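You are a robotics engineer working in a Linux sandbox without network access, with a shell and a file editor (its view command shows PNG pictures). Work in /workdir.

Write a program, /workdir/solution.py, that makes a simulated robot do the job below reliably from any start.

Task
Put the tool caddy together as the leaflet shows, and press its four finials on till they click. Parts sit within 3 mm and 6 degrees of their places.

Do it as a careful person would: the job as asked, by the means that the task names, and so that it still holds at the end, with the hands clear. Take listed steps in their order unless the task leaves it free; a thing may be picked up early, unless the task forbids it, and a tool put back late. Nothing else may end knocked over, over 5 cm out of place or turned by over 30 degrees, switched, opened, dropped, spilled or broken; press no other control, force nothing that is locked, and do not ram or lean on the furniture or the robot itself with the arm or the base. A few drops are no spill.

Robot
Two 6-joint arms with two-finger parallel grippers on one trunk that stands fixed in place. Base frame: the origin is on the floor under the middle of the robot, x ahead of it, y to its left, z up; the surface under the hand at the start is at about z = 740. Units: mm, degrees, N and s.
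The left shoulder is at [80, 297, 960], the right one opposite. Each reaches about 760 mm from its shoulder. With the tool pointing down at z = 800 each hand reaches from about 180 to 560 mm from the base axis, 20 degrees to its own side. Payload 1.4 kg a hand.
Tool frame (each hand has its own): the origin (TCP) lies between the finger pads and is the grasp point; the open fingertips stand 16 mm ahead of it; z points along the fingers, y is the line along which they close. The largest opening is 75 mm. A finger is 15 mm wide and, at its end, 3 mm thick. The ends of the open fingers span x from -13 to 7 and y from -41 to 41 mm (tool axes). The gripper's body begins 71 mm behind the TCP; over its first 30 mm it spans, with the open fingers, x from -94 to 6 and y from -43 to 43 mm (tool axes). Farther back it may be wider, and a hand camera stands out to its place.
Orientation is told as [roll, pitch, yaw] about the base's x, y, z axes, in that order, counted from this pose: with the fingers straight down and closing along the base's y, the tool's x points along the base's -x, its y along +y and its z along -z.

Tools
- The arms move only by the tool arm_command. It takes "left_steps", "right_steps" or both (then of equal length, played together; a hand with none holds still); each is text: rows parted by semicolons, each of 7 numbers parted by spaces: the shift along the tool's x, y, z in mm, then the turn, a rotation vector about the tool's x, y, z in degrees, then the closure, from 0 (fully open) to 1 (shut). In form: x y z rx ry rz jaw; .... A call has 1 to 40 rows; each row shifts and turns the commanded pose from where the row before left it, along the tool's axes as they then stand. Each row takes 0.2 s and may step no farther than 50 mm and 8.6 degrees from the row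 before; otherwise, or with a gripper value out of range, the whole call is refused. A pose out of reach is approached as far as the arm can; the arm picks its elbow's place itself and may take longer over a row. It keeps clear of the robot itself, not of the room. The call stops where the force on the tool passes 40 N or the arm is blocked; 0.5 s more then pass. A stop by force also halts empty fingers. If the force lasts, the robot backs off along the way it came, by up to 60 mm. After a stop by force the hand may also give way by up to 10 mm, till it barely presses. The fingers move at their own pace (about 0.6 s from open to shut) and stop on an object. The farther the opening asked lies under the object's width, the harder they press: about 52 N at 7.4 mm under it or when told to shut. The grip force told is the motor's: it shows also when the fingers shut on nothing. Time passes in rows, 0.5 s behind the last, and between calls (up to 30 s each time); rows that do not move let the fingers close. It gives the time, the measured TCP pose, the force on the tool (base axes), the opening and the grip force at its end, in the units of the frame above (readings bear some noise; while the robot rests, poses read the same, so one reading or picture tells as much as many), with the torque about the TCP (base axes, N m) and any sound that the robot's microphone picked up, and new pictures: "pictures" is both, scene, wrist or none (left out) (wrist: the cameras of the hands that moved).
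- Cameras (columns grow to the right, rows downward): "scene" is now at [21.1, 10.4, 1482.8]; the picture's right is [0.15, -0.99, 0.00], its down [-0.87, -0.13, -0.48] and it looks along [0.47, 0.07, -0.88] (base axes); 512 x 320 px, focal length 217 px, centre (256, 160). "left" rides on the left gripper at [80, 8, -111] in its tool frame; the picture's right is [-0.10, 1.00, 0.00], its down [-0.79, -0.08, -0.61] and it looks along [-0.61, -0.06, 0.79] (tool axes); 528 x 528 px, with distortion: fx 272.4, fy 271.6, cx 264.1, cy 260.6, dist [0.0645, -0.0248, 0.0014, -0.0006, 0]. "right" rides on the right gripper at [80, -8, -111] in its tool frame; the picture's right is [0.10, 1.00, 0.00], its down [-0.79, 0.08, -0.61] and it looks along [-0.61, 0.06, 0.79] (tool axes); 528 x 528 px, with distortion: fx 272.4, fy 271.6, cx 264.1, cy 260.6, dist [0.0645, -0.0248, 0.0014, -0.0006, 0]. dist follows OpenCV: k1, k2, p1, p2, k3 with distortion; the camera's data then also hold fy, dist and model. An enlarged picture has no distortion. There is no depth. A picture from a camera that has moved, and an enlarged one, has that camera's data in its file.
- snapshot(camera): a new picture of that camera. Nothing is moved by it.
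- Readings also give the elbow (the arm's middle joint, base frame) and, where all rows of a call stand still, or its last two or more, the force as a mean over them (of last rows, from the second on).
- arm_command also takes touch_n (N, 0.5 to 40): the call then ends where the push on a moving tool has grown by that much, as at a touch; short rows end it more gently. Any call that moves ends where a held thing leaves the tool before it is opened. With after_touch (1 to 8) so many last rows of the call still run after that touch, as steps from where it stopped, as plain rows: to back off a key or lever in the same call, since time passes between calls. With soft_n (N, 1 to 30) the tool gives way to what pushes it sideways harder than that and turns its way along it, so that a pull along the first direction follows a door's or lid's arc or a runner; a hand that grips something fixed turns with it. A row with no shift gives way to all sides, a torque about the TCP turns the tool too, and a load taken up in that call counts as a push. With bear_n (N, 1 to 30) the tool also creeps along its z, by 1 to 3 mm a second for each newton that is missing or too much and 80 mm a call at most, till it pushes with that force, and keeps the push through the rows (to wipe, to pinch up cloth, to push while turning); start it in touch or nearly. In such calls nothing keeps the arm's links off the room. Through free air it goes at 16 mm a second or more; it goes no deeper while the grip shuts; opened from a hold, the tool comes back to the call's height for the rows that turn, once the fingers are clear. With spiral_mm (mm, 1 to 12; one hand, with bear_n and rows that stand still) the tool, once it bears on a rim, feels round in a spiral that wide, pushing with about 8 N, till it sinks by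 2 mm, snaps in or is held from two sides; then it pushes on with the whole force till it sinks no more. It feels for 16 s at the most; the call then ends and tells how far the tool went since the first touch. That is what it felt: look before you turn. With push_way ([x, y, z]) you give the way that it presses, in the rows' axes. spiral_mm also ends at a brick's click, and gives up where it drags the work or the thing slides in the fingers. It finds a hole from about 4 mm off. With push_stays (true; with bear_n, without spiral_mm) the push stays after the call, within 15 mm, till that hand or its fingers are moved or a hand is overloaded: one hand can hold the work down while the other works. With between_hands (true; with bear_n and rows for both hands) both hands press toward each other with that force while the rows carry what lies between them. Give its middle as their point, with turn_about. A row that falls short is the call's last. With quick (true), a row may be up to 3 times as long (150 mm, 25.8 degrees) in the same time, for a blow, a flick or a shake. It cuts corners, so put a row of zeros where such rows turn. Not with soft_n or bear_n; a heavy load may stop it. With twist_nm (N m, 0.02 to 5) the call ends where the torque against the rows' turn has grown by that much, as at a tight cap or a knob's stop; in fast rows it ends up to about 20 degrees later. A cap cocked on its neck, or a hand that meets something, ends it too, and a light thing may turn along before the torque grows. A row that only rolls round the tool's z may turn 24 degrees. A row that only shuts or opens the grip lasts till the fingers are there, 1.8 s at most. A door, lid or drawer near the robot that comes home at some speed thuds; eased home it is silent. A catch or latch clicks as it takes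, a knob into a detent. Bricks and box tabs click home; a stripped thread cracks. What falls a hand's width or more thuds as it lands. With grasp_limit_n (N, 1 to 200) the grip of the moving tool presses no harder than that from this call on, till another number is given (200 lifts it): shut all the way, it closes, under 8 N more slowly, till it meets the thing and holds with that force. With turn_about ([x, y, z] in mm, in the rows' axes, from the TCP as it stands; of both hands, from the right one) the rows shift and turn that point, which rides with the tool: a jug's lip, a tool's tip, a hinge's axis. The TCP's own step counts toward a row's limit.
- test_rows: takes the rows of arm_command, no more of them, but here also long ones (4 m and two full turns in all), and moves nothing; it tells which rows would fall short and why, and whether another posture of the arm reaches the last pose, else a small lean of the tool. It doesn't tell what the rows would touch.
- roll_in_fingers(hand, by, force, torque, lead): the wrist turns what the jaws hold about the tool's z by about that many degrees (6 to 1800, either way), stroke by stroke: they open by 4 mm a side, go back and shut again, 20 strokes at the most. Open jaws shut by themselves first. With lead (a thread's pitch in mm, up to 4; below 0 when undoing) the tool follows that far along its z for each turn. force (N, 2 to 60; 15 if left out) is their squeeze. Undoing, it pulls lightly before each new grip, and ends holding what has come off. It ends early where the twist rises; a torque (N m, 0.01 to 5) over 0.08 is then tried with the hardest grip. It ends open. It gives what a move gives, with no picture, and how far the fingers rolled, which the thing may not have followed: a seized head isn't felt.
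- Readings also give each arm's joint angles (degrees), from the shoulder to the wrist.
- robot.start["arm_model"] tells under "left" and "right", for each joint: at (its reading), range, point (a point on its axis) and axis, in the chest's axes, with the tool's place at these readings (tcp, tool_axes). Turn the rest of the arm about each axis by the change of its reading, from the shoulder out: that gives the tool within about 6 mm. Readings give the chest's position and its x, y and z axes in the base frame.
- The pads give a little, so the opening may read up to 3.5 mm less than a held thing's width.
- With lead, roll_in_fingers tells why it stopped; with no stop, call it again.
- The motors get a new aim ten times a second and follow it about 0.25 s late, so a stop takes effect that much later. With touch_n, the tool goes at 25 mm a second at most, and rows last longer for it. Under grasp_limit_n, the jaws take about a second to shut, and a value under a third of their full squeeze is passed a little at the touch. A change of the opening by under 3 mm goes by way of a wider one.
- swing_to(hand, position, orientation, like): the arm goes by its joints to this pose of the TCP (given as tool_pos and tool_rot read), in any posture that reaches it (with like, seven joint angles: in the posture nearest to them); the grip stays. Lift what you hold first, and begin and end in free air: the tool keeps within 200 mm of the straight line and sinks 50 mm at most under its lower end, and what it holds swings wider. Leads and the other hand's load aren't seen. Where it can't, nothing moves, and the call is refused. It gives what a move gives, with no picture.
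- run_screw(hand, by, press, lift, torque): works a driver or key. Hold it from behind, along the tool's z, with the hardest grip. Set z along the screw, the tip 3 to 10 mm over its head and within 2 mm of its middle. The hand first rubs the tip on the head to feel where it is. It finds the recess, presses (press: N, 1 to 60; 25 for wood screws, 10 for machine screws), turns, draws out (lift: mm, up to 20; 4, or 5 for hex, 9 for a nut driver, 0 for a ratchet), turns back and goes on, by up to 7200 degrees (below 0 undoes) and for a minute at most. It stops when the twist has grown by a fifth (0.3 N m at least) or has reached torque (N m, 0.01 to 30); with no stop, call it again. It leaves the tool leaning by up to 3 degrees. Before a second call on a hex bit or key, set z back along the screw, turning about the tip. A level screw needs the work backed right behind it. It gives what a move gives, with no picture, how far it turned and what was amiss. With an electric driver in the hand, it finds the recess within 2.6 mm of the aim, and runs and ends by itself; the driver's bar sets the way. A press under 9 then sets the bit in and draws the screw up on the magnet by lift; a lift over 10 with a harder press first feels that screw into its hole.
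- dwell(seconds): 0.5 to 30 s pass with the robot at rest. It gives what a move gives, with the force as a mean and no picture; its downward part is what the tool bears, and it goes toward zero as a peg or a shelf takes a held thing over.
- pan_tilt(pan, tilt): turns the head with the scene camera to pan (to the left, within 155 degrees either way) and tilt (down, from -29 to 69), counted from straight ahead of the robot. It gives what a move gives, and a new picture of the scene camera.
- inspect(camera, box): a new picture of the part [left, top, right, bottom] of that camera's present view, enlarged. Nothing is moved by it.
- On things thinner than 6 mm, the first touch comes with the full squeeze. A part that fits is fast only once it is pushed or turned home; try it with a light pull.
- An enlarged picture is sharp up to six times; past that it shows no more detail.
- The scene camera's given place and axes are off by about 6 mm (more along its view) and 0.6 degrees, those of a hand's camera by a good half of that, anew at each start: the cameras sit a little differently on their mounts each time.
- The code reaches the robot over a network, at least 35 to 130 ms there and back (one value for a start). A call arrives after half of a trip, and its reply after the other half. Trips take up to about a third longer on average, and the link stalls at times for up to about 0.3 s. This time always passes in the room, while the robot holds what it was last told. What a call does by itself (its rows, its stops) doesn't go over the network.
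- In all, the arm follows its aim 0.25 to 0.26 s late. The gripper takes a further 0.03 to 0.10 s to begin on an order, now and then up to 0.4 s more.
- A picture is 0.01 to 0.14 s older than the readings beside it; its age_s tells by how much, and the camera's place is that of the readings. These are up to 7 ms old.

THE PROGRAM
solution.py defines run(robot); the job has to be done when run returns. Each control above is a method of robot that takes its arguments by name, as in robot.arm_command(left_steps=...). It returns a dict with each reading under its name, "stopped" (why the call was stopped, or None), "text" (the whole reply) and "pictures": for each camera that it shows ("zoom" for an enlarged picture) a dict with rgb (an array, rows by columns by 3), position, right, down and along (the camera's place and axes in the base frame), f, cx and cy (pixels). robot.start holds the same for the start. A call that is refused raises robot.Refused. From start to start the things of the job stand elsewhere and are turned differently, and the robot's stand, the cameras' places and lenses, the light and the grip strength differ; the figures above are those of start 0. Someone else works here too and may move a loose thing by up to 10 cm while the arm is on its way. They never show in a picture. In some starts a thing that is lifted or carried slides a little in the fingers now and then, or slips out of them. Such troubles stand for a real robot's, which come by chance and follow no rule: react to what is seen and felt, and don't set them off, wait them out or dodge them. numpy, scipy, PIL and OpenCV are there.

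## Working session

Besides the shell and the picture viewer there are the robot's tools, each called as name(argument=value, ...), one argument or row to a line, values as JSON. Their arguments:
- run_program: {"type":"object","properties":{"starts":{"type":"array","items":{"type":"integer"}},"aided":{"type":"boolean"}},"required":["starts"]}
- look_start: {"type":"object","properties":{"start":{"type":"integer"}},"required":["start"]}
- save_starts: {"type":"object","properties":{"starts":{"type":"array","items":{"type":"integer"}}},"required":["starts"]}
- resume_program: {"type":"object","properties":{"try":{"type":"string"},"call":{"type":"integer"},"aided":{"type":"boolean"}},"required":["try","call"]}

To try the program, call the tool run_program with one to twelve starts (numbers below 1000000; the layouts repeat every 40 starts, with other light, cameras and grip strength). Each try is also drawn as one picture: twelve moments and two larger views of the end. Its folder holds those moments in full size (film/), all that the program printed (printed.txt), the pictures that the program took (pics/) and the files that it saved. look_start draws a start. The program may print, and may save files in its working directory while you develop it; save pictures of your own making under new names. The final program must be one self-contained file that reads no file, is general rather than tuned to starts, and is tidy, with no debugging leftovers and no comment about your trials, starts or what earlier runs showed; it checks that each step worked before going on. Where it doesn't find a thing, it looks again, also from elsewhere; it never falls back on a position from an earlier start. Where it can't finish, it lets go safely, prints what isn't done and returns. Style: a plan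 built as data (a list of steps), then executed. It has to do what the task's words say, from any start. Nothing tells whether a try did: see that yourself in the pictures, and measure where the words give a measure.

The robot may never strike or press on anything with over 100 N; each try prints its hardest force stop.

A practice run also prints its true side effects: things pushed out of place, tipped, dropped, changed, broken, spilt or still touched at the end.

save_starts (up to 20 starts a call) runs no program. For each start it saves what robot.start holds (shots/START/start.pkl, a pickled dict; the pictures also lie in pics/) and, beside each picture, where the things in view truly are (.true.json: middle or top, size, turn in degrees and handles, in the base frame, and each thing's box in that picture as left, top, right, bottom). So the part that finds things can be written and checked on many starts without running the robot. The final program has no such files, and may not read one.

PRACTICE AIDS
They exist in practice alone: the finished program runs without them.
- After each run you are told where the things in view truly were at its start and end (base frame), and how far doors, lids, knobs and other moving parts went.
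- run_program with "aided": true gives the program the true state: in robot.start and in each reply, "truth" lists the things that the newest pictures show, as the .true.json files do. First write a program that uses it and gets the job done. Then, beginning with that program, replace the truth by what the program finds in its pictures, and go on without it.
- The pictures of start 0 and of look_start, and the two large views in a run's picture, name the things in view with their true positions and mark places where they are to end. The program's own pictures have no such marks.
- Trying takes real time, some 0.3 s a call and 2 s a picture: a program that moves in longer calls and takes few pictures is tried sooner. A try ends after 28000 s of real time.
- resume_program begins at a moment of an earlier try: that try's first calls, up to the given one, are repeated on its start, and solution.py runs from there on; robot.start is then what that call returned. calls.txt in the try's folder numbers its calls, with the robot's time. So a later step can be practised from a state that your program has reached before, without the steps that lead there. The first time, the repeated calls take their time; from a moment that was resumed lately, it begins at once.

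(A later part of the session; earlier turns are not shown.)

```bash
cd /workdir; cat src/c_vision.py src/d_belief.py
```

```text
# ----------------------------------------------------------------------------
# Fitting the parts' edges to pictures
# ----------------------------------------------------------------------------

GAMMA = 1.9


class View:
    """One picture with its camera; `frame` is where the camera is believed to be."""

    def __init__(self, picture):
        self.rgb = picture["rgb"].astype(np.float32)
        self.f = np.array([picture["f"], picture.get("fy", picture["f"])])
        self.centre = np.array([picture["cx"], picture["cy"]]) - 0.5
        self.dist = picture.get("dist")
        axes = np.array([picture["right"], picture["down"], picture["along"]]).T
        self.frame = pose(picture["position"], Rotation.from_matrix(axes).as_matrix())
        self.size = np.array(self.rgb.shape[1::-1])
        self.level = self.rgb / max(np.percentile(self.rgb.mean(2), 70), 30.0)
        self.light = cv2.GaussianBlur(self.level ** GAMMA, (0, 0), 0.6)
        self._strength = {}

    def pixels(self, points):
        local = (points - self.frame[:3, 3]) @ self.frame[:3, :3]
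        xy = local[..., :2] / np.maximum(local[..., 2:], 1e-3)
        if self.dist is not None:
            k1, k2, p1, p2 = self.dist[:4]
            x, y = xy[..., 0], xy[..., 1]
            r2 = np.minimum(x * x + y * y, 2.5)
            grow = 1 + r2 * (k1 + k2 * r2)
            xy = np.stack([x * grow + 2 * p1 * x * y + p2 * (r2 + 2 * x * x),
                           y * grow + 2 * p2 * x * y + p1 * (r2 + 2 * y * y)], -1)
        return xy * self.f + self.centre

    def on_level(self, pixels, z):
        """Where the rays through these pixels meet the level plane at height z."""
        xy = (np.asarray(pixels, float).reshape(-1, 2) - self.centre) / self.f
        if self.dist is not None:
            xy = cv2.undistortPoints(xy[:, None], np.eye(3), np.asarray(self.dist, float))[:, 0]
        rays = np.c_[xy, np.ones(len(xy))] @ self.frame[:3, :3].T
        return self.frame[:3, 3] + rays * ((z - self.frame[2, 3]) / np.minimum(rays[:, 2:], -1e-6))

    def inside(self, pixels, margin=3):
        return ((pixels >= margin) & (pixels <= self.size - 1 - margin)).all(-1)

    def colours(self, pixels):
        grid = np.ascontiguousarray(pixels.reshape(len(pixels), -1, 2), np.float32)
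        found = cv2.remap(self.light, grid, None, cv2.INTER_CUBIC,
                          borderMode=cv2.BORDER_REPLICATE)
        return found.reshape(pixels.shape[:-1] + (-1,))

    def strength(self, spread):
        """For eight directions, how much of an edge there is within `spread` pixels."""
        if 0 not in self._strength:
            soft = cv2.GaussianBlur(np.sqrt(self.level) * 110, (0, 0), 0.9)
            gx, gy = (cv2.Sobel(soft, cv2.CV_32F, dx, 1 - dx, scale=0.125) for dx in (1, 0))
            xx, xy, yy = (gx * gx).sum(2), (gx * gy).sum(2), (gy * gy).sum(2)
            maps = [np.sqrt(np.maximum(xx * c * c + 2 * xy * c * s + yy * s * s, 0))
                    for c, s in ((np.cos(a), np.sin(a)) for a in np.arange(8) * np.pi / 8)]
            maps = [np.maximum(maps[k] - 1.5 * maps[(k + 4) % 8], 0) ** 2 for k in range(8)]
            self._strength[0] = [(m / (m + 12.0)).astype(np.float32) for m in maps]
        if spread not in self._strength:
            disc = cv2.getStructuringElement(cv2.MORPH_ELLIPSE, (2 * int(spread / 2 + 0.5) + 1,) * 2)
            maps = np.array([cv2.GaussianBlur(cv2.dilate(m, disc), (0, 0), spread / 2) for m in self._strength[0]])
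            maps[:, [0, -1]] = maps[:, :, [0, -1]] = 0.15
            self._strength[spread] = maps
        return self._strength[spread]


def hidden(eye, points, things, grow=-0.12):
    """Which points lie behind any of the things, each a (shape, pose), seen from the eye."""
    result = np.zeros(len(points), bool)
    for shape, frame in things:
        back = inv(frame)
        start, rays = carry(back, eye), (points - eye) @ frame[:3, :3]
        gap = shape.offsets + grow + shape.halo - shape.normals @ start
        rate = (rays @ shape.normals.reshape(-1, 3).T).reshape((len(points),) + gap.shape)
        share = gap / np.where(np.abs(rate) < 1e-9, 1e-9, rate)
        enter = np.where(rate < 0, share, 0.0).max(2)
        leave = np.where(rate >= 0, share, 1.0).min(2)
        result |= (enter < np.minimum(leave, 1.0)).any(1)
    return result


def edge_samples(view, things, others):
    """Points on the visible edges of the things (the closer, the shorter an edge), with their pixel normals."""
    eye = view.frame[:3, 3]
    points, ways = [], []
    for shape, frame in things:
        ends = carry(frame, shape.edges_from(carry(inv(frame), eye)))
        span = ends[:, 1] - ends[:, 0]
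        length = np.minimum(norm(np.diff(view.pixels(ends), axis=1)[:, 0], axis=1), 1500)
        spacing = np.maximum(length ** 0.8 / 6, 1.0)
        count = np.maximum(((length - 2) / spacing).astype(int), length > 2.5)
        edge = np.repeat(np.arange(len(ends)), count)
        rank = np.arange(len(edge)) - np.repeat(np.cumsum(count) - count, count)
        share = 0.5 + (rank - (count[edge] - 1) / 2) * spacing[edge] / length[edge]
        points.append(ends[edge, 0] + span[edge] * share[:, None])
        ways.append(span[edge] / norm(span[edge], axis=1, keepdims=True))
    points, ways = np.concatenate(points), np.concatenate(ways)
    keep = view.inside(view.pixels(points), 4) & ((points - eye) @ view.frame[:3, 2] > 20)
    points, ways = points[keep], ways[keep]
    keep = ~hidden(eye, points, list(things) + list(others))
    points, ways = points[keep], ways[keep]
    along = view.pixels(points + 0.1 * ways) - view.pixels(points)
    along /= np.maximum(norm(along, axis=1, keepdims=True), 1e-9)
    return points, along[:, ::-1] * (1, -1)


def twists_of(frame):
    """The motions along a frame's axes by 1 mm, and about them by 1 degree, as columns of (shift, turn)."""
    axes = np.radians(frame[:3, :3])
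    return np.block([[frame[:3, :3], np.cross(frame[:3, 3], axes.T).T], [np.zeros((3, 3)), axes]])


def motions(twists):
    """Rigid motions for rows of (shift, turn in radians) about the origin."""
    v, w = twists[:, :3], twists[:, 3:]
    angle = np.maximum(norm(w, axis=1, keepdims=True), 1e-9)
    result = np.tile(np.eye(4), (len(twists), 1, 1))
    result[:, :3, :3] = Rotation.from_rotvec(w).as_matrix()
    result[:, :3, 3] = (v + (1 - np.cos(angle)) / angle ** 2 * np.cross(w, v)
                        + (angle - np.sin(angle)) / angle ** 3 * np.cross(w, np.cross(w, v)))
    return result


def pixel_rates(view, points, normals, basis):
    """Pixels across each edge for one unit of each free motion."""
    step = 1e-3 * (basis[:3].T[:, None] + np.cross(basis[3:].T[:, None], points))
    return ((view.pixels(points + step) - view.pixels(points)) * normals).sum(-1).T * 1e3


def edge_offsets(view, points, normals, reach):
    """How far off each point the picture shows an edge (sub-pixel), and how clear that edge is."""
    across = np.arange(-reach - 1.5, reach + 1.51, 0.5)
    centres = view.pixels(points)[:, None] + normals[:, None] * across[:, None]
    along = (normals[:, ::-1] * (1, -1))[:, None]
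    profile = sum(view.colours(centres + k * along) for k in (-1.0, 0.0, 1.0)) / 3
    slope = norm(profile[:, 2:] - profile[:, :-2], axis=2)
    level = np.maximum(profile[:, 1:-1], 0.004) ** (1 / GAMMA)
    contrast = 110 * norm(level[:, 2:] - level[:, :-2], axis=2)
    across = across[2:-2]
    left, middle, right = slope[:, :-2], slope[:, 1:-1], slope[:, 2:]
    clear = contrast ** 2 / (contrast ** 2 + 6.0 ** 2)
    merit = ((middle >= left) & (middle > right)) * clear * contrast ** 0.25 / (1 + (across / (0.5 * reach)) ** 2)
    pick = np.arange(len(points)), merit.argmax(1)
    bend = np.minimum(left[pick] - 2 * middle[pick] + right[pick], -1e-6)
    offset = across[pick[1]] + np.clip(0.25 * (left[pick] - right[pick]) / bend, -0.25, 0.25)
    return offset, clear[pick] * (merit[pick] > 0)


@dataclasses.dataclass
class Sight:
    """A view, what else may hide the things in it, and the motions that they may have before its camera."""
    view: View
    others: list
    basis: np.ndarray

    def motion(self, amounts):
        return motions((self.basis @ amounts)[None])[0]


@dataclasses.dataclass
class Fit:
    """How much of each motion brings the things onto the pictures, how sure that is, and how well they match."""
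    amounts: np.ndarray = None
    spread: np.ndarray = None
    score: float = 0.0


def refine(sights, things, amounts, reaches=(4, 3, 2, 2)):
    """Robust least squares on the edges."""
    for reach in reaches:
        rates, offsets, weights = [], [], []
        for sight in sights:
            moved = [(shape, sight.motion(amounts) @ frame) for shape, frame in things]
            points, normals = edge_samples(sight.view, moved, sight.others)
            if len(points):
                offset, clear = edge_offsets(sight.view, points, normals, reach)
                rates.append(pixel_rates(sight.view, points, normals, sight.basis))
                offsets.append(offset)
                weights.append(clear)
        if sum(map(len, offsets)) < 8:
            return Fit(amounts)
        rates, offsets, clear = np.concatenate(rates), np.concatenate(offsets), np.concatenate(weights)
        step = np.zeros(len(amounts))
        for width in np.geomspace(reach / 2, max(reach / 6, 0.4), 6):
            weight = 2.0 * clear / (1 + ((offsets - rates @ step) / width) ** 2) ** 2
            information = rates.T @ (rates * weight[:, None]) + np.eye(len(amounts))
            step = np.linalg.solve(information, rates.T @ (weight * offsets) - amounts)
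        amounts = amounts + step
    return Fit(amounts, inv(information), float(np.mean(clear * np.exp(-0.5 * ((offsets - rates @ step) / 0.7) ** 2))))


def fit_things(sights, things, draws=2500, finalists=3):
    """Searches the free motions for the best match of the things' edges, coarse to fine."""
    random = np.random.default_rng(0)
    samples, rates = [], []
    for sight in sights:
        points, normals = edge_samples(sight.view, things, sight.others)
        if len(points):
            keep = random.permutation(len(points))[:160 // min(len(sights), 2)]
            points, normals = points[keep], normals[keep]
            bins = np.round(np.arctan2(normals[:, 1], normals[:, 0]) / (np.pi / 8)).astype(int) % 8
            samples.append((sight, points, bins))
            rates.append(pixel_rates(sight.view, points, normals, sight.basis))
    if sum(map(len, rates)) < 8:
        return Fit()
    rates = np.concatenate(rates)
    power, modes = np.linalg.eigh(rates.T @ rates / len(rates))
    power, size = np.maximum(power, 1e-9), len(power)

    def merit(amounts, spread):
        total = 0.0
        for sight, points, bins in samples:
            moves = motions(amounts @ sight.basis.T)
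            at = sight.view.pixels(points @ moves[:, :3, :3].transpose(0, 2, 1) + moves[:, None, :3, 3])
            at = np.clip(np.round(at), 0, sight.view.size - 1).astype(int)
            total = total + sight.view.strength(spread)[bins, at[..., 1], at[..., 0]].sum(1)
        return total / len(rates) - 0.003 * (amounts ** 2).sum(1)

    def best_apart(amounts, spread, count):
        amounts = amounts[np.argsort(-merit(amounts, spread))[:count * 25]]
        seen, chosen = amounts @ modes * np.sqrt(power), [0]
        for k in range(1, len(amounts)):
            if len(chosen) < count and norm(seen[chosen] - seen[k], axis=1).min() > spread:
                chosen.append(k)
        return amounts[chosen]

    spreads = [s for s in (12, 6, 3) if s < np.sqrt(power.max()) * 0.9] + [1.5]
    pool = np.vstack([np.zeros(size), random.normal(size=(draws, size)) * 1.2])
    for spread in spreads:
        for count, scale in ((30, 0.7), (10, 0.4)):
            pool = best_apart(pool, spread, count)
            jitter = random.normal(size=(count * 40, size)) / np.sqrt(2 + power / (scale * spread) ** 2) @ modes.T
            pool = np.vstack([pool, pool[np.arange(len(jitter)) % len(pool)] + jitter])
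    fits = [refine(sights, things, start) for start in best_apart(pool, 1.5, finalists)]
    return max(fits, key=lambda fit: fit.score - 0.003 * (fit.amounts ** 2).sum())
# ----------------------------------------------------------------------------
# What is believed about the arms, the cameras and the things, and how firmly
# ----------------------------------------------------------------------------

class Belief:
    """A Kalman filter over keyed blocks of numbers."""

    def __init__(self):
        self.slots, self.mean, self.spread = {}, np.zeros(0), np.zeros((0, 0))

    def __getitem__(self, key):
        return self.mean[self.slots[key]]

    def save(self):
        return self.mean.copy(), self.spread.copy()

    def restore(self, saved):
        self.mean, self.spread = (array.copy() for array in saved)

    def start(self, key, doubt, mean=0.0):
        if key not in self.slots:
            self.slots[key] = len(self.mean) + np.arange(len(doubt))
            self.mean, self.spread = np.pad(self.mean, (0, len(doubt))), np.pad(self.spread, (0, len(doubt)))
        self.loosen(key, doubt, keep=0.0)
        self.mean[self.slots[key]] = mean

    def loosen(self, key, doubt, keep=1.0):
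        at = self.slots[key]
        keep = np.broadcast_to(keep, at.shape)
        self.mean[at] *= keep
        self.spread[at] *= keep[:, None]
        self.spread[:, at] *= keep
        self.spread[at, at] += np.square(doubt)

    def freedom(self, cameras, body):
        """The motions that a body may have before each camera, and how the belief follows each of them."""
        at = np.concatenate([self.slots[key] for key in dict.fromkeys(sum((each.keys() for each in cameras), body.keys()))])
        backs, rates = [inv(body.frame()) @ camera.frame() for camera in cameras], []
        for k in at:
            self.mean[k] += 0.01
            changes = [back @ inv(camera.frame()) @ body.frame() for back, camera in zip(backs, cameras)]
            self.mean[k] -= 0.01
            rates.append(100 * np.ravel([(change[:3, 3], turn_of(change)) for change in changes]))
        rates, least = np.array(rates), np.diag(([0.04] * 3 + [0.02] * 3) * len(cameras)) ** 2
        root = np.linalg.cholesky(rates.T @ self.spread[np.ix_(at, at)] @ rates + least)
        return twists_of(body.frame()) @ root.reshape(len(cameras), 6, -1), self.spread[:, at] @ rates @ inv(root).T

    def learn(self, gain, amounts, spread=None):
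        self.mean += gain @ amounts
        if spread is not None:
            self.spread -= gain @ (np.eye(len(amounts)) - spread) @ gain.T


class Body:
    """A thing or a camera. It sits at `seat` on its holder, give or take a slack that the belief keeps."""

    def __init__(self, belief, name, shape=None, kind=None):
        self.belief, self.name, self.shape, self.kind = belief, name, shape, kind
        self.holder, self.seat, self.fitted = None, None, False

    def put(self, holder, seat, doubt, pivot=(0, 0, 0)):
        self.holder, self.seat, self.pivot = holder, seat, np.array(pivot)
        self.belief.start(self, doubt)

    def loosen(self, doubt):
        self.belief.loosen(self, doubt)

    def local(self):
        moved, axes = self.belief[self][:3], turn(self.belief[self][3:])
        return self.seat @ pose(moved + self.pivot - axes @ self.pivot, axes)

    def frame(self):
        return self.holder.frame() @ self.local() if self.holder else self.local()

    def keys(self):
        return [self] + (self.holder.keys() if self.holder else [])

    def solid(self):
        return self.shape, self.frame()


def on_table(shift_mm, turn_deg):
    """The doubt about something that stands flat."""
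    return shift_mm, shift_mm, 0, 0, 0, turn_deg


def observe(looks, body, others, along=(), least=0.5, doubt=None):
    """Fits a body, and what goes along with it, to the views of each camera; learns if the fit is good. Gives its score."""
    belief, before = body.belief, body.belief.save()
    if doubt is not None:
        body.loosen(doubt)
    for first in (True, False):
        bases, gain = belief.freedom(looks, body)
        sights = []
        for camera, basis in zip(looks, bases):
            for view in looks[camera]:
                view.frame = camera.frame()
                sights.append(Sight(view, [other.solid() for other in others], basis))
        things = [thing.solid() for thing in (body, *along)]
        fit = fit_things(sights, things) if first else refine(sights, things, np.zeros(gain.shape[1]), (2, 2))
        if fit.score < least:
            belief.restore(before)
            break
        corners = carry(body.frame(), body.shape.corners)
        small = all(norm(carry(sight.motion(fit.amounts), corners) - corners, axis=1).max() < 2.5 for sight in sights)
        belief.learn(gain, fit.amounts, fit.spread if small or not first else None)
        if small:
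            break
    return fit.score
```

```bash
cd /workdir; cat src/e_arm.py src/f_ground.py src/g_kinds.py
```

```text
# ----------------------------------------------------------------------------
# One arm: soft joints with friction, and readings that are somewhat off
# ----------------------------------------------------------------------------

FRICTION = np.array([0.45, 1.6, 1.1, 0.9, 0.8, 0.8])
STIFFNESS = np.array([1.4, 1.4, 1.4, 0.175, 0.175, 0.175])
JOINT_DOUBT = np.array([1.3, 1.8, 1.8, 2.6, 2.6, 2.8])
PLAY = np.array([0.15, 0.12, 0.12, 0.13, 0.14, 0.14])
ROW_MM, ROW_DEG, MOST_ROWS = 48.0, 8.3, 40
MOST_STRAIN, TOUCH_N = 25.0, 4.5
CLEAR_VIEW = np.array([-0.34, 0.0, 0.94])
WIDEST = 75.0
HAND_CORNERS = np.array(box(-94, 6, -50, 50, -101, -64) + box(-90, 0, -45, 45, -220, -220) + box(6, 6, -25, 25, -24, 16)
                        + box(103, 103, -24, 24, -135, -120) + box(80, 92, -24, 24, -105, -105))


class Trouble(Exception):
    """A step did not go as meant."""


class Arm:
    """Joint angles here are the motors' (`q` as read, `aim` as commanded); tool poses are true ones."""

    def __init__(self, robot, belief, name):
        self.robot, self.belief, self.name = robot, belief, name
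        self.q = self.aim = inverse(name, self.read_pose(robot.start))
        self.lags, self.way = np.array([FRICTION, -FRICTION]), np.ones(6)
        self.gap, self.clicked, self.sides = WIDEST, False, (-400.0, 400.0)
        belief.start((name, "offset"), JOINT_DOUBT)
        belief.start((name, "play"), PLAY)
        belief.start((name, "flex"), (0.6, 0.6, 0.5, 0.4), (0.0, 0.0, 0.7, 0.7))
        self.camera, self.lens = Body(belief, name), View(robot.start["pictures"][name])
        self.camera.put(self, inv(self.read_pose(robot.start)) @ self.lens.frame, (3, 3, 3.5, 0.35, 0.35, 0.35))
        self.take(robot.start)

    def read_pose(self, reply):
        return tool_pose(reply[self.name + "_tool_pos"], reply[self.name + "_tool_rot"])

    def keys(self):
        return [(self.name, key) for key in ("offset", "play", "flex")]

    def error(self, q):
        """How far the joints truly stand from their readings: fixed offsets, play, and bending under weight."""
        offset, play, flex = (self.belief[key] for key in self.keys())
        weight = np.sin(np.radians([q[1] - 30, q[1] + q[2] - 14, q[1] + q[2] + q[3] - 180, q[4] - 90])) * (1, 1, -1, -1)
        return offset + play + np.r_[0, flex * weight, 0]

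    def frame(self, q=None):
        q = self.q if q is None else q
        return forward(self.name, q + self.error(q))

    def solid(self):
        return make_hand(round(self.opening)), self.frame()

    def joints(self, tool, longest=2000.0):
        true = inverse(self.name, tool, longest)
        return true - self.error(true - self.error(true))

    def near(self, tool):
        """The joint angles of an easy posture at or near a pose."""
        return np.clip(self.joints(tool, 500.0), JOINT_LOW + 3, JOINT_HIGH - 3)

    def space(self, x, y, z):
        """How far points are from the robot's plate, from the arms' feet, and from any wall beside the table."""
        plate, feet = np.maximum(x - 167, np.abs(z - 830) - 34), np.hypot(x - 60, np.abs(y) - 300) - 70
        return np.min([plate, feet, y - self.sides[0], self.sides[1] - y], axis=0)

    def room(self, tools):
        """How easily poses are reached, in degrees: within the joints' limits, and with space round the hand."""
        q = inverse(self.name, tools) - self.belief[self.name, "offset"] * (1, 1, 0, 1, 1, 1)
        points = tools[..., :3, :3] @ HAND_CORNERS.T + tools[..., :3, 3:]
        return np.minimum(joint_room(q), self.space(*np.moveaxis(points, -2, 0)).min(-1) / 2)

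    def moved_to(self, q):
        keep = np.exp(-np.abs(q - self.q) / 4.0)
        self.belief.loosen((self.name, "play"), np.hypot(PLAY * np.sqrt(1 - keep ** 2), 0.02), keep)
        self.q = q

    def take(self, reply):
        self.reply, self.opening = reply, reply[self.name + "_opening"]
        self.clicked |= any(sound in str(reply.get("heard")) for sound in ("snap", "click"))
        self.moved_to(inverse(self.name, self.read_pose(reply)))

    def load(self):
        return self.reply[self.name + "_ft_force"][2]

    def picture(self):
        return self.taken(View(self.robot.snapshot(camera=self.name)["pictures"][self.name]))

    def close_up(self, point, size):
        """An enlarged picture of so many pixels of the hand's view around a point."""
        self.lens.frame = self.camera.frame()
        corner = np.clip(self.lens.pixels(point) - size / 2, 0, self.lens.size - size).astype(int)
        return self.taken(View(self.robot.inspect(camera=self.name, box=np.r_[corner, corner + size].tolist())["pictures"]["zoom"]))

    def taken(self, view):
        self.moved_to(inverse(self.name, view.frame @ inv(self.camera.seat)))
        return view

    def aimed(self, eye, yaw, point):
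        """The tool pose with its camera at the eye, leaning till that sees a point well clear of the fingers."""
        axes = turn((0, 0, yaw)) @ DOWN
        axis = np.cross(axes @ CLEAR_VIEW, (point - eye) / norm(point - eye))
        axes = turn(np.degrees(np.arcsin(norm(axis))) * axis / norm(axis)) @ axes
        return pose(eye - axes @ self.camera.seat[:3, 3], axes)

    def send(self, aims, gap=None, **options):
        """Commands one row for each set of joint angles (more where a step is too long)."""
        self.gap = self.gap if gap is None else gap
        jaw, rows = np.clip(1 - self.gap / WIDEST, 0, 1), []
        for aim in np.clip(aims, JOINT_LOW - (1, 1, 4, 1, 1, 1), JOINT_HIGH + 1):
            step = inv(forward(self.name, self.aim)) @ forward(self.name, aim)
            pieces = int(1.1 * max(norm(step[:3, 3]) / ROW_MM, norm(turn_of(step)) / ROW_DEG)) + 1
            path = [forward(self.name, q) for q in np.linspace(self.aim, aim, pieces + 1)]
            rows += [[*step[:3, 3], *turn_of(step), jaw] for step in map(np.matmul, map(inv, path), path[1:])]
            self.aim = aim
        for k in range(0, len(rows), MOST_ROWS):
            text = ";".join(" ".join(f"{value:.4f}" for value in row) for row in rows[k:k + MOST_ROWS])
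            self.take(self.robot.arm_command(**{self.name + "_steps": text}, **options))
            short = [f"{key}: {value}" for key, value in self.reply.items() if "out of reach" in key]
            if self.reply["stopped"] or short:
                self.aim = self.q
                raise Trouble(f"the {self.name} arm was stopped ({self.reply['stopped'] or short[0]})")

    def take_aim(self):
        """In free air: sets the command, which drifts and which a stop changes, to where the hand stands."""
        place = np.round(forward(self.name, self.q)[:3, 3], 1)
        angles = np.round(Rotation.from_matrix(forward(self.name, self.q)[:3, :3] @ DOWN).as_euler("xyz", degrees=True), 2)
        with contextlib.suppress(self.robot.Refused):
            self.take(self.robot.swing_to(hand=self.name, position=place.tolist(), orientation=angles.tolist()))
            self.aim = inverse(self.name, tool_pose(place, angles))

    def follow(self, path, gap=None, rest=1, free=True):
        """Goes through joint angles, each aim leading by as much as the joint lags when it turns that way."""
        aims = []
        start = farthest = turned_at = self.q
        for q in path:
            back = (q - farthest) * self.way < -0.08
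            self.way, turned_at = np.where(back, -self.way, self.way), np.where(back, farthest, turned_at)
            farthest = self.way * np.maximum(q * self.way, farthest * self.way)
            aims.append(q + np.where(self.way > 0, *self.lags))
        self.send(aims + aims[-1:] * rest, gap)
        if free:
            error = np.clip(path[-1] - self.q, -0.9, 0.9)
            driven = (np.abs(path[-1] - turned_at) > 0.2) & ((error * self.way > 0) | (np.abs(self.q - start) > 0.06))
            self.lags += 0.55 * error * driven * [self.way > 0, self.way < 0]

    def route(self, *stops):
        """Joint angles, row by row, from where the arm stands through these, easing in and out."""
        stops, sizes = [self.q, *stops], [0.0]
        for a, b in zip(stops, stops[1:]):
            step = inv(forward(self.name, a)) @ forward(self.name, b)
            sizes.append(sizes[-1] + max(norm(step[:3, 3]) / 28, norm(turn_of(step)) / 5.2, np.abs(b - a).max() / 5, 1))
        marks = sizes[-1] * (1 - np.cos(np.linspace(0, np.pi, int(sizes[-1]) + 4))) / 2
        return np.array([np.interp(marks, sizes, joint) for joint in np.transpose(stops)]).T

    def line(self, start, end, step):
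        """Joint angles along a straight line of the tool, slowing down at its end."""
        count = int(max(norm(end[:3, 3] - start[:3, 3]) / step, norm(turn_of(inv(start) @ end)) / 3)) + 1
        shares = np.r_[np.arange(count), count - 0.5, count - 0.15, count] / count
        return [self.joints(blend(start, end, share)) for share in shares]

    def glide(self, tool, step):
        self.follow(self.line(self.frame(), tool, step), free=False)

    def sink_to(self, tool):
        """Glides down to a pose, and on where friction alone leaves it short; tells how far above it the tool ends."""
        extra = np.zeros(6)
        for _ in range(3):
            self.follow([q + extra for q in self.line(self.frame(), tool, 7)], free=False)
            short = self.frame()[2, 3] - tool[2, 3]
            if not 2 < short < 12 or self.load() > TOUCH_N:
                break
            extra += 0.8 * (self.joints(tool) - self.q)
        return short

    def settle(self, tool):
        """Comes down to a nearby pose with every joint turning one way, so that friction acts the same each time."""
        goal = self.joints(tool)
        run = self.joints(shift(z=-4) @ tool) - self.joints(shift(z=4) @ tool)
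        run += np.where(run > -0.02, 0.35, -0.35)
        count = int(norm(self.frame(goal - run)[:3, 3] - self.frame()[:3, 3]) / 12) + 2
        self.follow(np.linspace(self.q, goal - run, count + 1)[1:])
        self.follow([goal - share * run for share in (1, 0.75, 0.5, 0.3, 0.15, 0.05, 0)])

    def rise(self, height, step=12.0):
        """Goes straight up, or as nearly so as the arm reaches."""
        start, height = self.frame(), max(height, 0.0)
        tools = [shift(z=z) @ start for z in np.linspace(0, height, int(height / step) + 2)]
        self.follow([np.clip(self.joints(tool, 513.0), JOINT_LOW + 0.5, JOINT_HIGH - 0.5) for tool in tools], free=False)

    def haul(self, tool_at, length):
        """Drags a load along a way (a pose for each share of it), leading by as much more as the load needs."""
        marks = np.unique(np.minimum(np.r_[0, 8, 16, 26, 40:length + 25:25], length)) / length
        extra = np.zeros(6)
        for a, b in zip(marks, np.r_[marks[1:], 1]):
            self.follow([self.joints(tool_at(share)) + extra for share in np.linspace(a, b, 5)[1:]], rest=0, free=False)
            say('haul', b, self.joints(tool_at(b)) - self.q, (self.frame() - tool_at(b))[:3, 3], self.opening, self.reply[self.name + '_ft_force'])
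            extra += 0.7 * (self.joints(tool_at(b)) - self.q)
            if self.opening < 1:
                raise Trouble("the load has slipped from the fingers")

    def push(self, force, point, rows=5):
        """Bears straight down at a point that rides with the tool."""
        tip = carry(inv(self.frame()), point)
        levers = np.degrees([carry(self.frame(self.q + 0.01 * unit), tip)[2] - point[2] for unit in np.eye(6)]) / 10
        force = min(force, MOST_STRAIN / np.abs(levers / STIFFNESS).max())
        aim = self.q + self.lags.mean(0) - force * levers / STIFFNESS
        self.send(list(np.linspace(self.aim, aim, rows + 1)[1:]) + [aim])
        say('push', force, self.aim - self.q, self.reply[self.name + '_ft_force'], self.reply[self.name + '_ft_torque'], [k + ':' + str(v) for k, v in self.reply.items() if not k.startswith(('left', 'right', 'chest', 'head', 'truth', 'text', 'pictures', 'stopped'))])

    def ease(self):
        """Takes the strain off the joints."""
        self.send(list(np.linspace(self.aim, self.q + self.lags.mean(0), 4)[1:]))

    def grip(self, gap):
        self.send([self.aim], gap)
# ----------------------------------------------------------------------------
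# Finding things roughly, by colour, on a map of the table
# ----------------------------------------------------------------------------

CELL = 2.5
MAP_LOW, MAP_HIGH = np.array([100.0, -650.0]), np.array([900.0, 650.0])


def disc(mm):
    return cv2.getStructuringElement(cv2.MORPH_ELLIPSE, (2 * round(mm / CELL / 2) + 1,) * 2)


def blobs(mask):
    """The connected pieces of a mask as arrays of cells, the largest first."""
    count, labels, stats, _ = cv2.connectedComponentsWithStats(mask.astype(np.uint8))
    return [np.argwhere(labels == k) for k in (1 + np.argsort(-stats[1:, cv2.CC_STAT_AREA]))[:12]]


def filled(size, cells):
    mask = np.zeros(size, np.uint8)
    cv2.fillConvexPoly(mask, cv2.convexHull(np.round(cells[:, ::-1]).astype(np.int32)), 1)
    return mask > 0


class Ground:
    """Pictures from one place, laid onto the plane of the table as hues against the table's own."""

    def __init__(self, views):
        self.eye = views[0].frame[:3, 3]
        self.size = tuple(((MAP_HIGH - MAP_LOW) / CELL).astype(int))
        self.everywhere = points = np.dstack([*self.places(np.indices(self.size).T).T, np.full(self.size, TABLE_Z)])
        hue, self.seen = np.zeros(self.size + (2,), np.float32), np.zeros(self.size, bool)
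        for view in views:
            pixels = view.pixels(points).astype(np.float32)
            inside = view.inside(pixels, -0.5) & ((points - self.eye) @ view.frame[:3, 2] > 50)
            colour = np.log(cv2.remap(cv2.GaussianBlur(view.rgb, (0, 0), 1.0), pixels, None, cv2.INTER_LINEAR,
                                      borderMode=cv2.BORDER_REPLICATE) + 4)
            hue[inside] = (colour[..., [0, 2]] - colour[..., [1]])[inside]
            self.seen |= inside
        own = np.percentile(hue[self.seen], 25, axis=0)
        for _ in range(5):
            own = np.median(hue[self.seen & (norm(hue - own, axis=2) < 0.08)], axis=0)
        self.warmth = (hue - own)[..., 0]
        self.bare = self.seen & (self.warmth < 0.11) & ((hue - own).sum(2) < 0.095)

    @staticmethod
    def places(cells):
        return MAP_LOW + CELL * np.asarray(cells)

    def cells(self, points):
        """Where points show on the map."""
        rays = points - self.eye
        return ((self.eye + rays * (TABLE_Z - self.eye[2]) / np.minimum(rays[:, 2:], -1))[:, :2] - MAP_LOW) / CELL

    def cover(self, solids, grow=0.0):
        mask = np.zeros(self.size, np.uint8)
        for shape, frame in solids:
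            for block in shape.blocks:
                cells = np.clip(np.round(self.cells(carry(frame, block))[:, ::-1]), -5000, 5000)
                cv2.fillConvexPoly(mask, cv2.convexHull(cells.astype(np.int32)), 1)
        return cv2.dilate(mask, disc(grow)) > 0

    def wide(self, mask):
        """The cells of the large pieces of a mask."""
        pieces = blobs(cv2.morphologyEx(mask.astype(np.uint8), cv2.MORPH_OPEN, disc(30)))
        return [cells for cells in pieces if len(cells) * CELL ** 2 > 6000]

    def match(self, solids, near, yaws, unknown):
        """The best (score, pose) for each yaw of a group of solids, drawn as it would look at the place `near`."""
        picture = np.where(self.seen & ~unknown, 1.0 - 2.0 * self.bare, 0.0).astype(np.float32)
        found = []
        for yaw in yaws:
            inside = self.cover([(shape, flat(*near, 0, yaw) @ frame) for shape, frame in solids])
            ring = (cv2.distanceTransform((~inside).astype(np.uint8), cv2.DIST_L2, 3) < 18 / CELL) & ~inside
            centre = np.round((np.asarray(near) - MAP_LOW) / CELL).astype(int)
            span = np.vstack([np.argwhere(ring), centre])
            low, high = span.min(0), span.max(0) + 1
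            pattern = (inside / inside.sum() - ring / ring.sum())[low[0]:high[0], low[1]:high[1]] / 2
            scores = cv2.filter2D(picture, -1, pattern.astype(np.float32), anchor=(centre - low)[::-1].tolist(),
                                  borderType=cv2.BORDER_CONSTANT)
            best = np.unravel_index(scores.argmax(), self.size)
            found.append((scores[best], flat(*self.places(best), 0, yaw)))
        return sorted(found, key=lambda pair: -pair[0])

    def find(self, solids, unknown):
        """The likeliest (score, pose) of a group of solids, first one way round and then the other."""
        guesses = [self.match(solids, (450, y), range(0, 360, 20), unknown)[0] for y in (-280, 0, 280)]
        best = max(guesses, key=lambda pair: pair[0])[1]
        return [self.match(solids, np.clip(best[:2, 3], MAP_LOW + 1, MAP_HIGH - 3),
                           yaw_of(best) + flip + np.arange(-12, 13, 4), unknown)[0] for flip in (0, 180)]

    def finials(self, unknown):
        """The places of the red things of a finial's size."""
        red = cv2.morphologyEx(((self.warmth > 0.75) & ~unknown).astype(np.uint8), cv2.MORPH_OPEN, disc(6))
        shrink = 1 - 12 / (self.eye[2] - TABLE_Z)
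        return [self.eye[:2] + shrink * (self.places(cells.mean(0)) - self.eye[:2])
                for cells in blobs(red) if 110 < len(cells) * (CELL * shrink) ** 2 < 1500]
# ----------------------------------------------------------------------------
# The kit: how each kind of part is gripped, and where the leaflet puts it
# ----------------------------------------------------------------------------

BASE_TOP, RACK_TOP, RACK_PITCH = TABLE_Z + 16, TABLE_Z + 20, 42.0


@dataclasses.dataclass(eq=False)
class Grip:
    """Ways to take hold of something: (tool pose in its frame, cost) pairs, each at any of the turns."""
    ways: list
    turns: tuple
    width: float
    gap: float

    def __post_init__(self):
        self.costs = np.array([cost for _, cost in self.ways])

    def tools(self, frames):
        """The tool poses, by frame, by way and by turn."""
        return frames[..., None, None, :, :] @ np.array([[spin(z=a) @ way for a in self.turns] for way, _ in self.ways])


@dataclasses.dataclass(eq=False)
class Kind:
    """Seats are frames on the base. Heights are over a seat: `entry` is where the part begins to go in."""
    name: str
    shape: Shape
    grip: Grip
    seats: list
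    entry: float
    lift: float
    feet: list
    guide: str = ""


def leaning(x, z, lean):
    """A tool pose with the fingers closing along y, and pointing away from the hand's camera by `lean`."""
    return tool_pose((x, 0, z), (0, -lean, 0))


def by_tips(z, lean):
    """The same, with the lowest corner of the fingertips at height z."""
    return leaning(4 * np.sin(np.radians(lean)), z + 6 * abs(np.sin(np.radians(lean))), lean) @ shift(z=-16)


def board_grip(spots):
    leans = {12: 0.0, 0: 0.5, 24: 1.0, -12: 3.0}
    return Grip([(leaning(x, z, lean), cost + more) for (x, z), cost in spots.items() for lean, more in leans.items()],
                (0, 180), 6, 17)


def rib_grip(pitch, depth):
    """The fingertips reach into two neighbouring slots and pinch the wood between them."""
    return Grip([(by_tips(-depth, lean), cost) for lean, cost in ((0, 0), (12, 0.5), (24, 3), (-12, 2))],
                (0, 180), pitch - 7.5, pitch - 3.4)


def ends(half):
    return [(-half, 0, 0), (half, 0, 0)]


CORNERS = [flat(POST_X * x, POST_Y * y, 0, yaw) for x, y, yaw in ((-1, -1, 0), (1, -1, 90), (1, 1, 180), (-1, 1, 270))]
POST = Kind("post", make_post(),
            Grip([(spin(z=yaw) @ leaning(-1, 60, lean), cost) for yaw in (0, 90, 180, 270)
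                  for lean, cost in ((15, 0), (0, 0.5), (30, 1.5), (42, 5.5), (-15, 3))], (0,), 22, 44),
            CORNERS, entry=14, lift=45, feet=[(0, 0, -14)])
DIVIDER = Kind("divider", make_divider(), board_grip({(14, 44): 0}),
               [flat(x, 0, -7, 90) for x in (-SLOT_X, SLOT_X)], entry=7, lift=60, feet=ends(49))
LONG_PANEL = Kind("long panel", make_panel(77.4), board_grip({(-10, 52): 0, (-10, 64): 1.5, (0, 52): 0.5, (0, 64): 2}),
                  [shift(y=y) for y in (-POST_Y, POST_Y)], entry=81, lift=85, feet=ends(77), guide="post")
SHORT_PANEL = Kind("short panel", make_panel(47.4), board_grip({(0, 52): 0, (-10, 52): 0.5, (0, 62): 1.5}),
                   [flat(x, 0, 0, 90) for x in (-POST_X, POST_X)], entry=81, lift=85, feet=ends(47), guide="post")
HANDLE = Kind("handle board", make_handle(), board_grip({(-8, 70): 0, (0, 116): 2}),
              [shift()], entry=70, lift=40, feet=ends(79), guide="divider")
FINIAL = Kind("finial", make_finial(),
              Grip([(by_tips(2, lean), cost) for lean, cost in ((10, 0), (0, 0.3), (20, 0.7), (30, 2), (40, 5), (-15, 3), (-30, 9), (-45, 11))],
                   tuple(range(0, 360, 15)), 26, 46),
              [corner @ shift(z=70) for corner in CORNERS], entry=11, lift=35, feet=[(0, 0, 0)], guide="post")

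IN_POST_RACK = [(POST, flat(58 * k - 87, 0, 0, yaw)) for k, yaw in enumerate((0, -90, 90, 0))]
IN_PANEL_RACK = [(kind, shift(0, RACK_PITCH * (k - 3), -14))
                 for k, kind in enumerate([DIVIDER] * 2 + [SHORT_PANEL] * 2 + [LONG_PANEL] * 2 + [HANDLE])]

BASE_RIB, RACK_RIB = rib_grip(2 * SLOT_X, 6.5), rib_grip(RACK_PITCH, 9)
ACROSS_RACK = Grip([(by_tips(-14, lean), cost) for lean, cost in ((0, 0), (15, 0), (30, 2), (-15, 2))], (0, 180), 52, 70)
KINDS = [POST, DIVIDER, LONG_PANEL, SHORT_PANEL, HANDLE, FINIAL]
```

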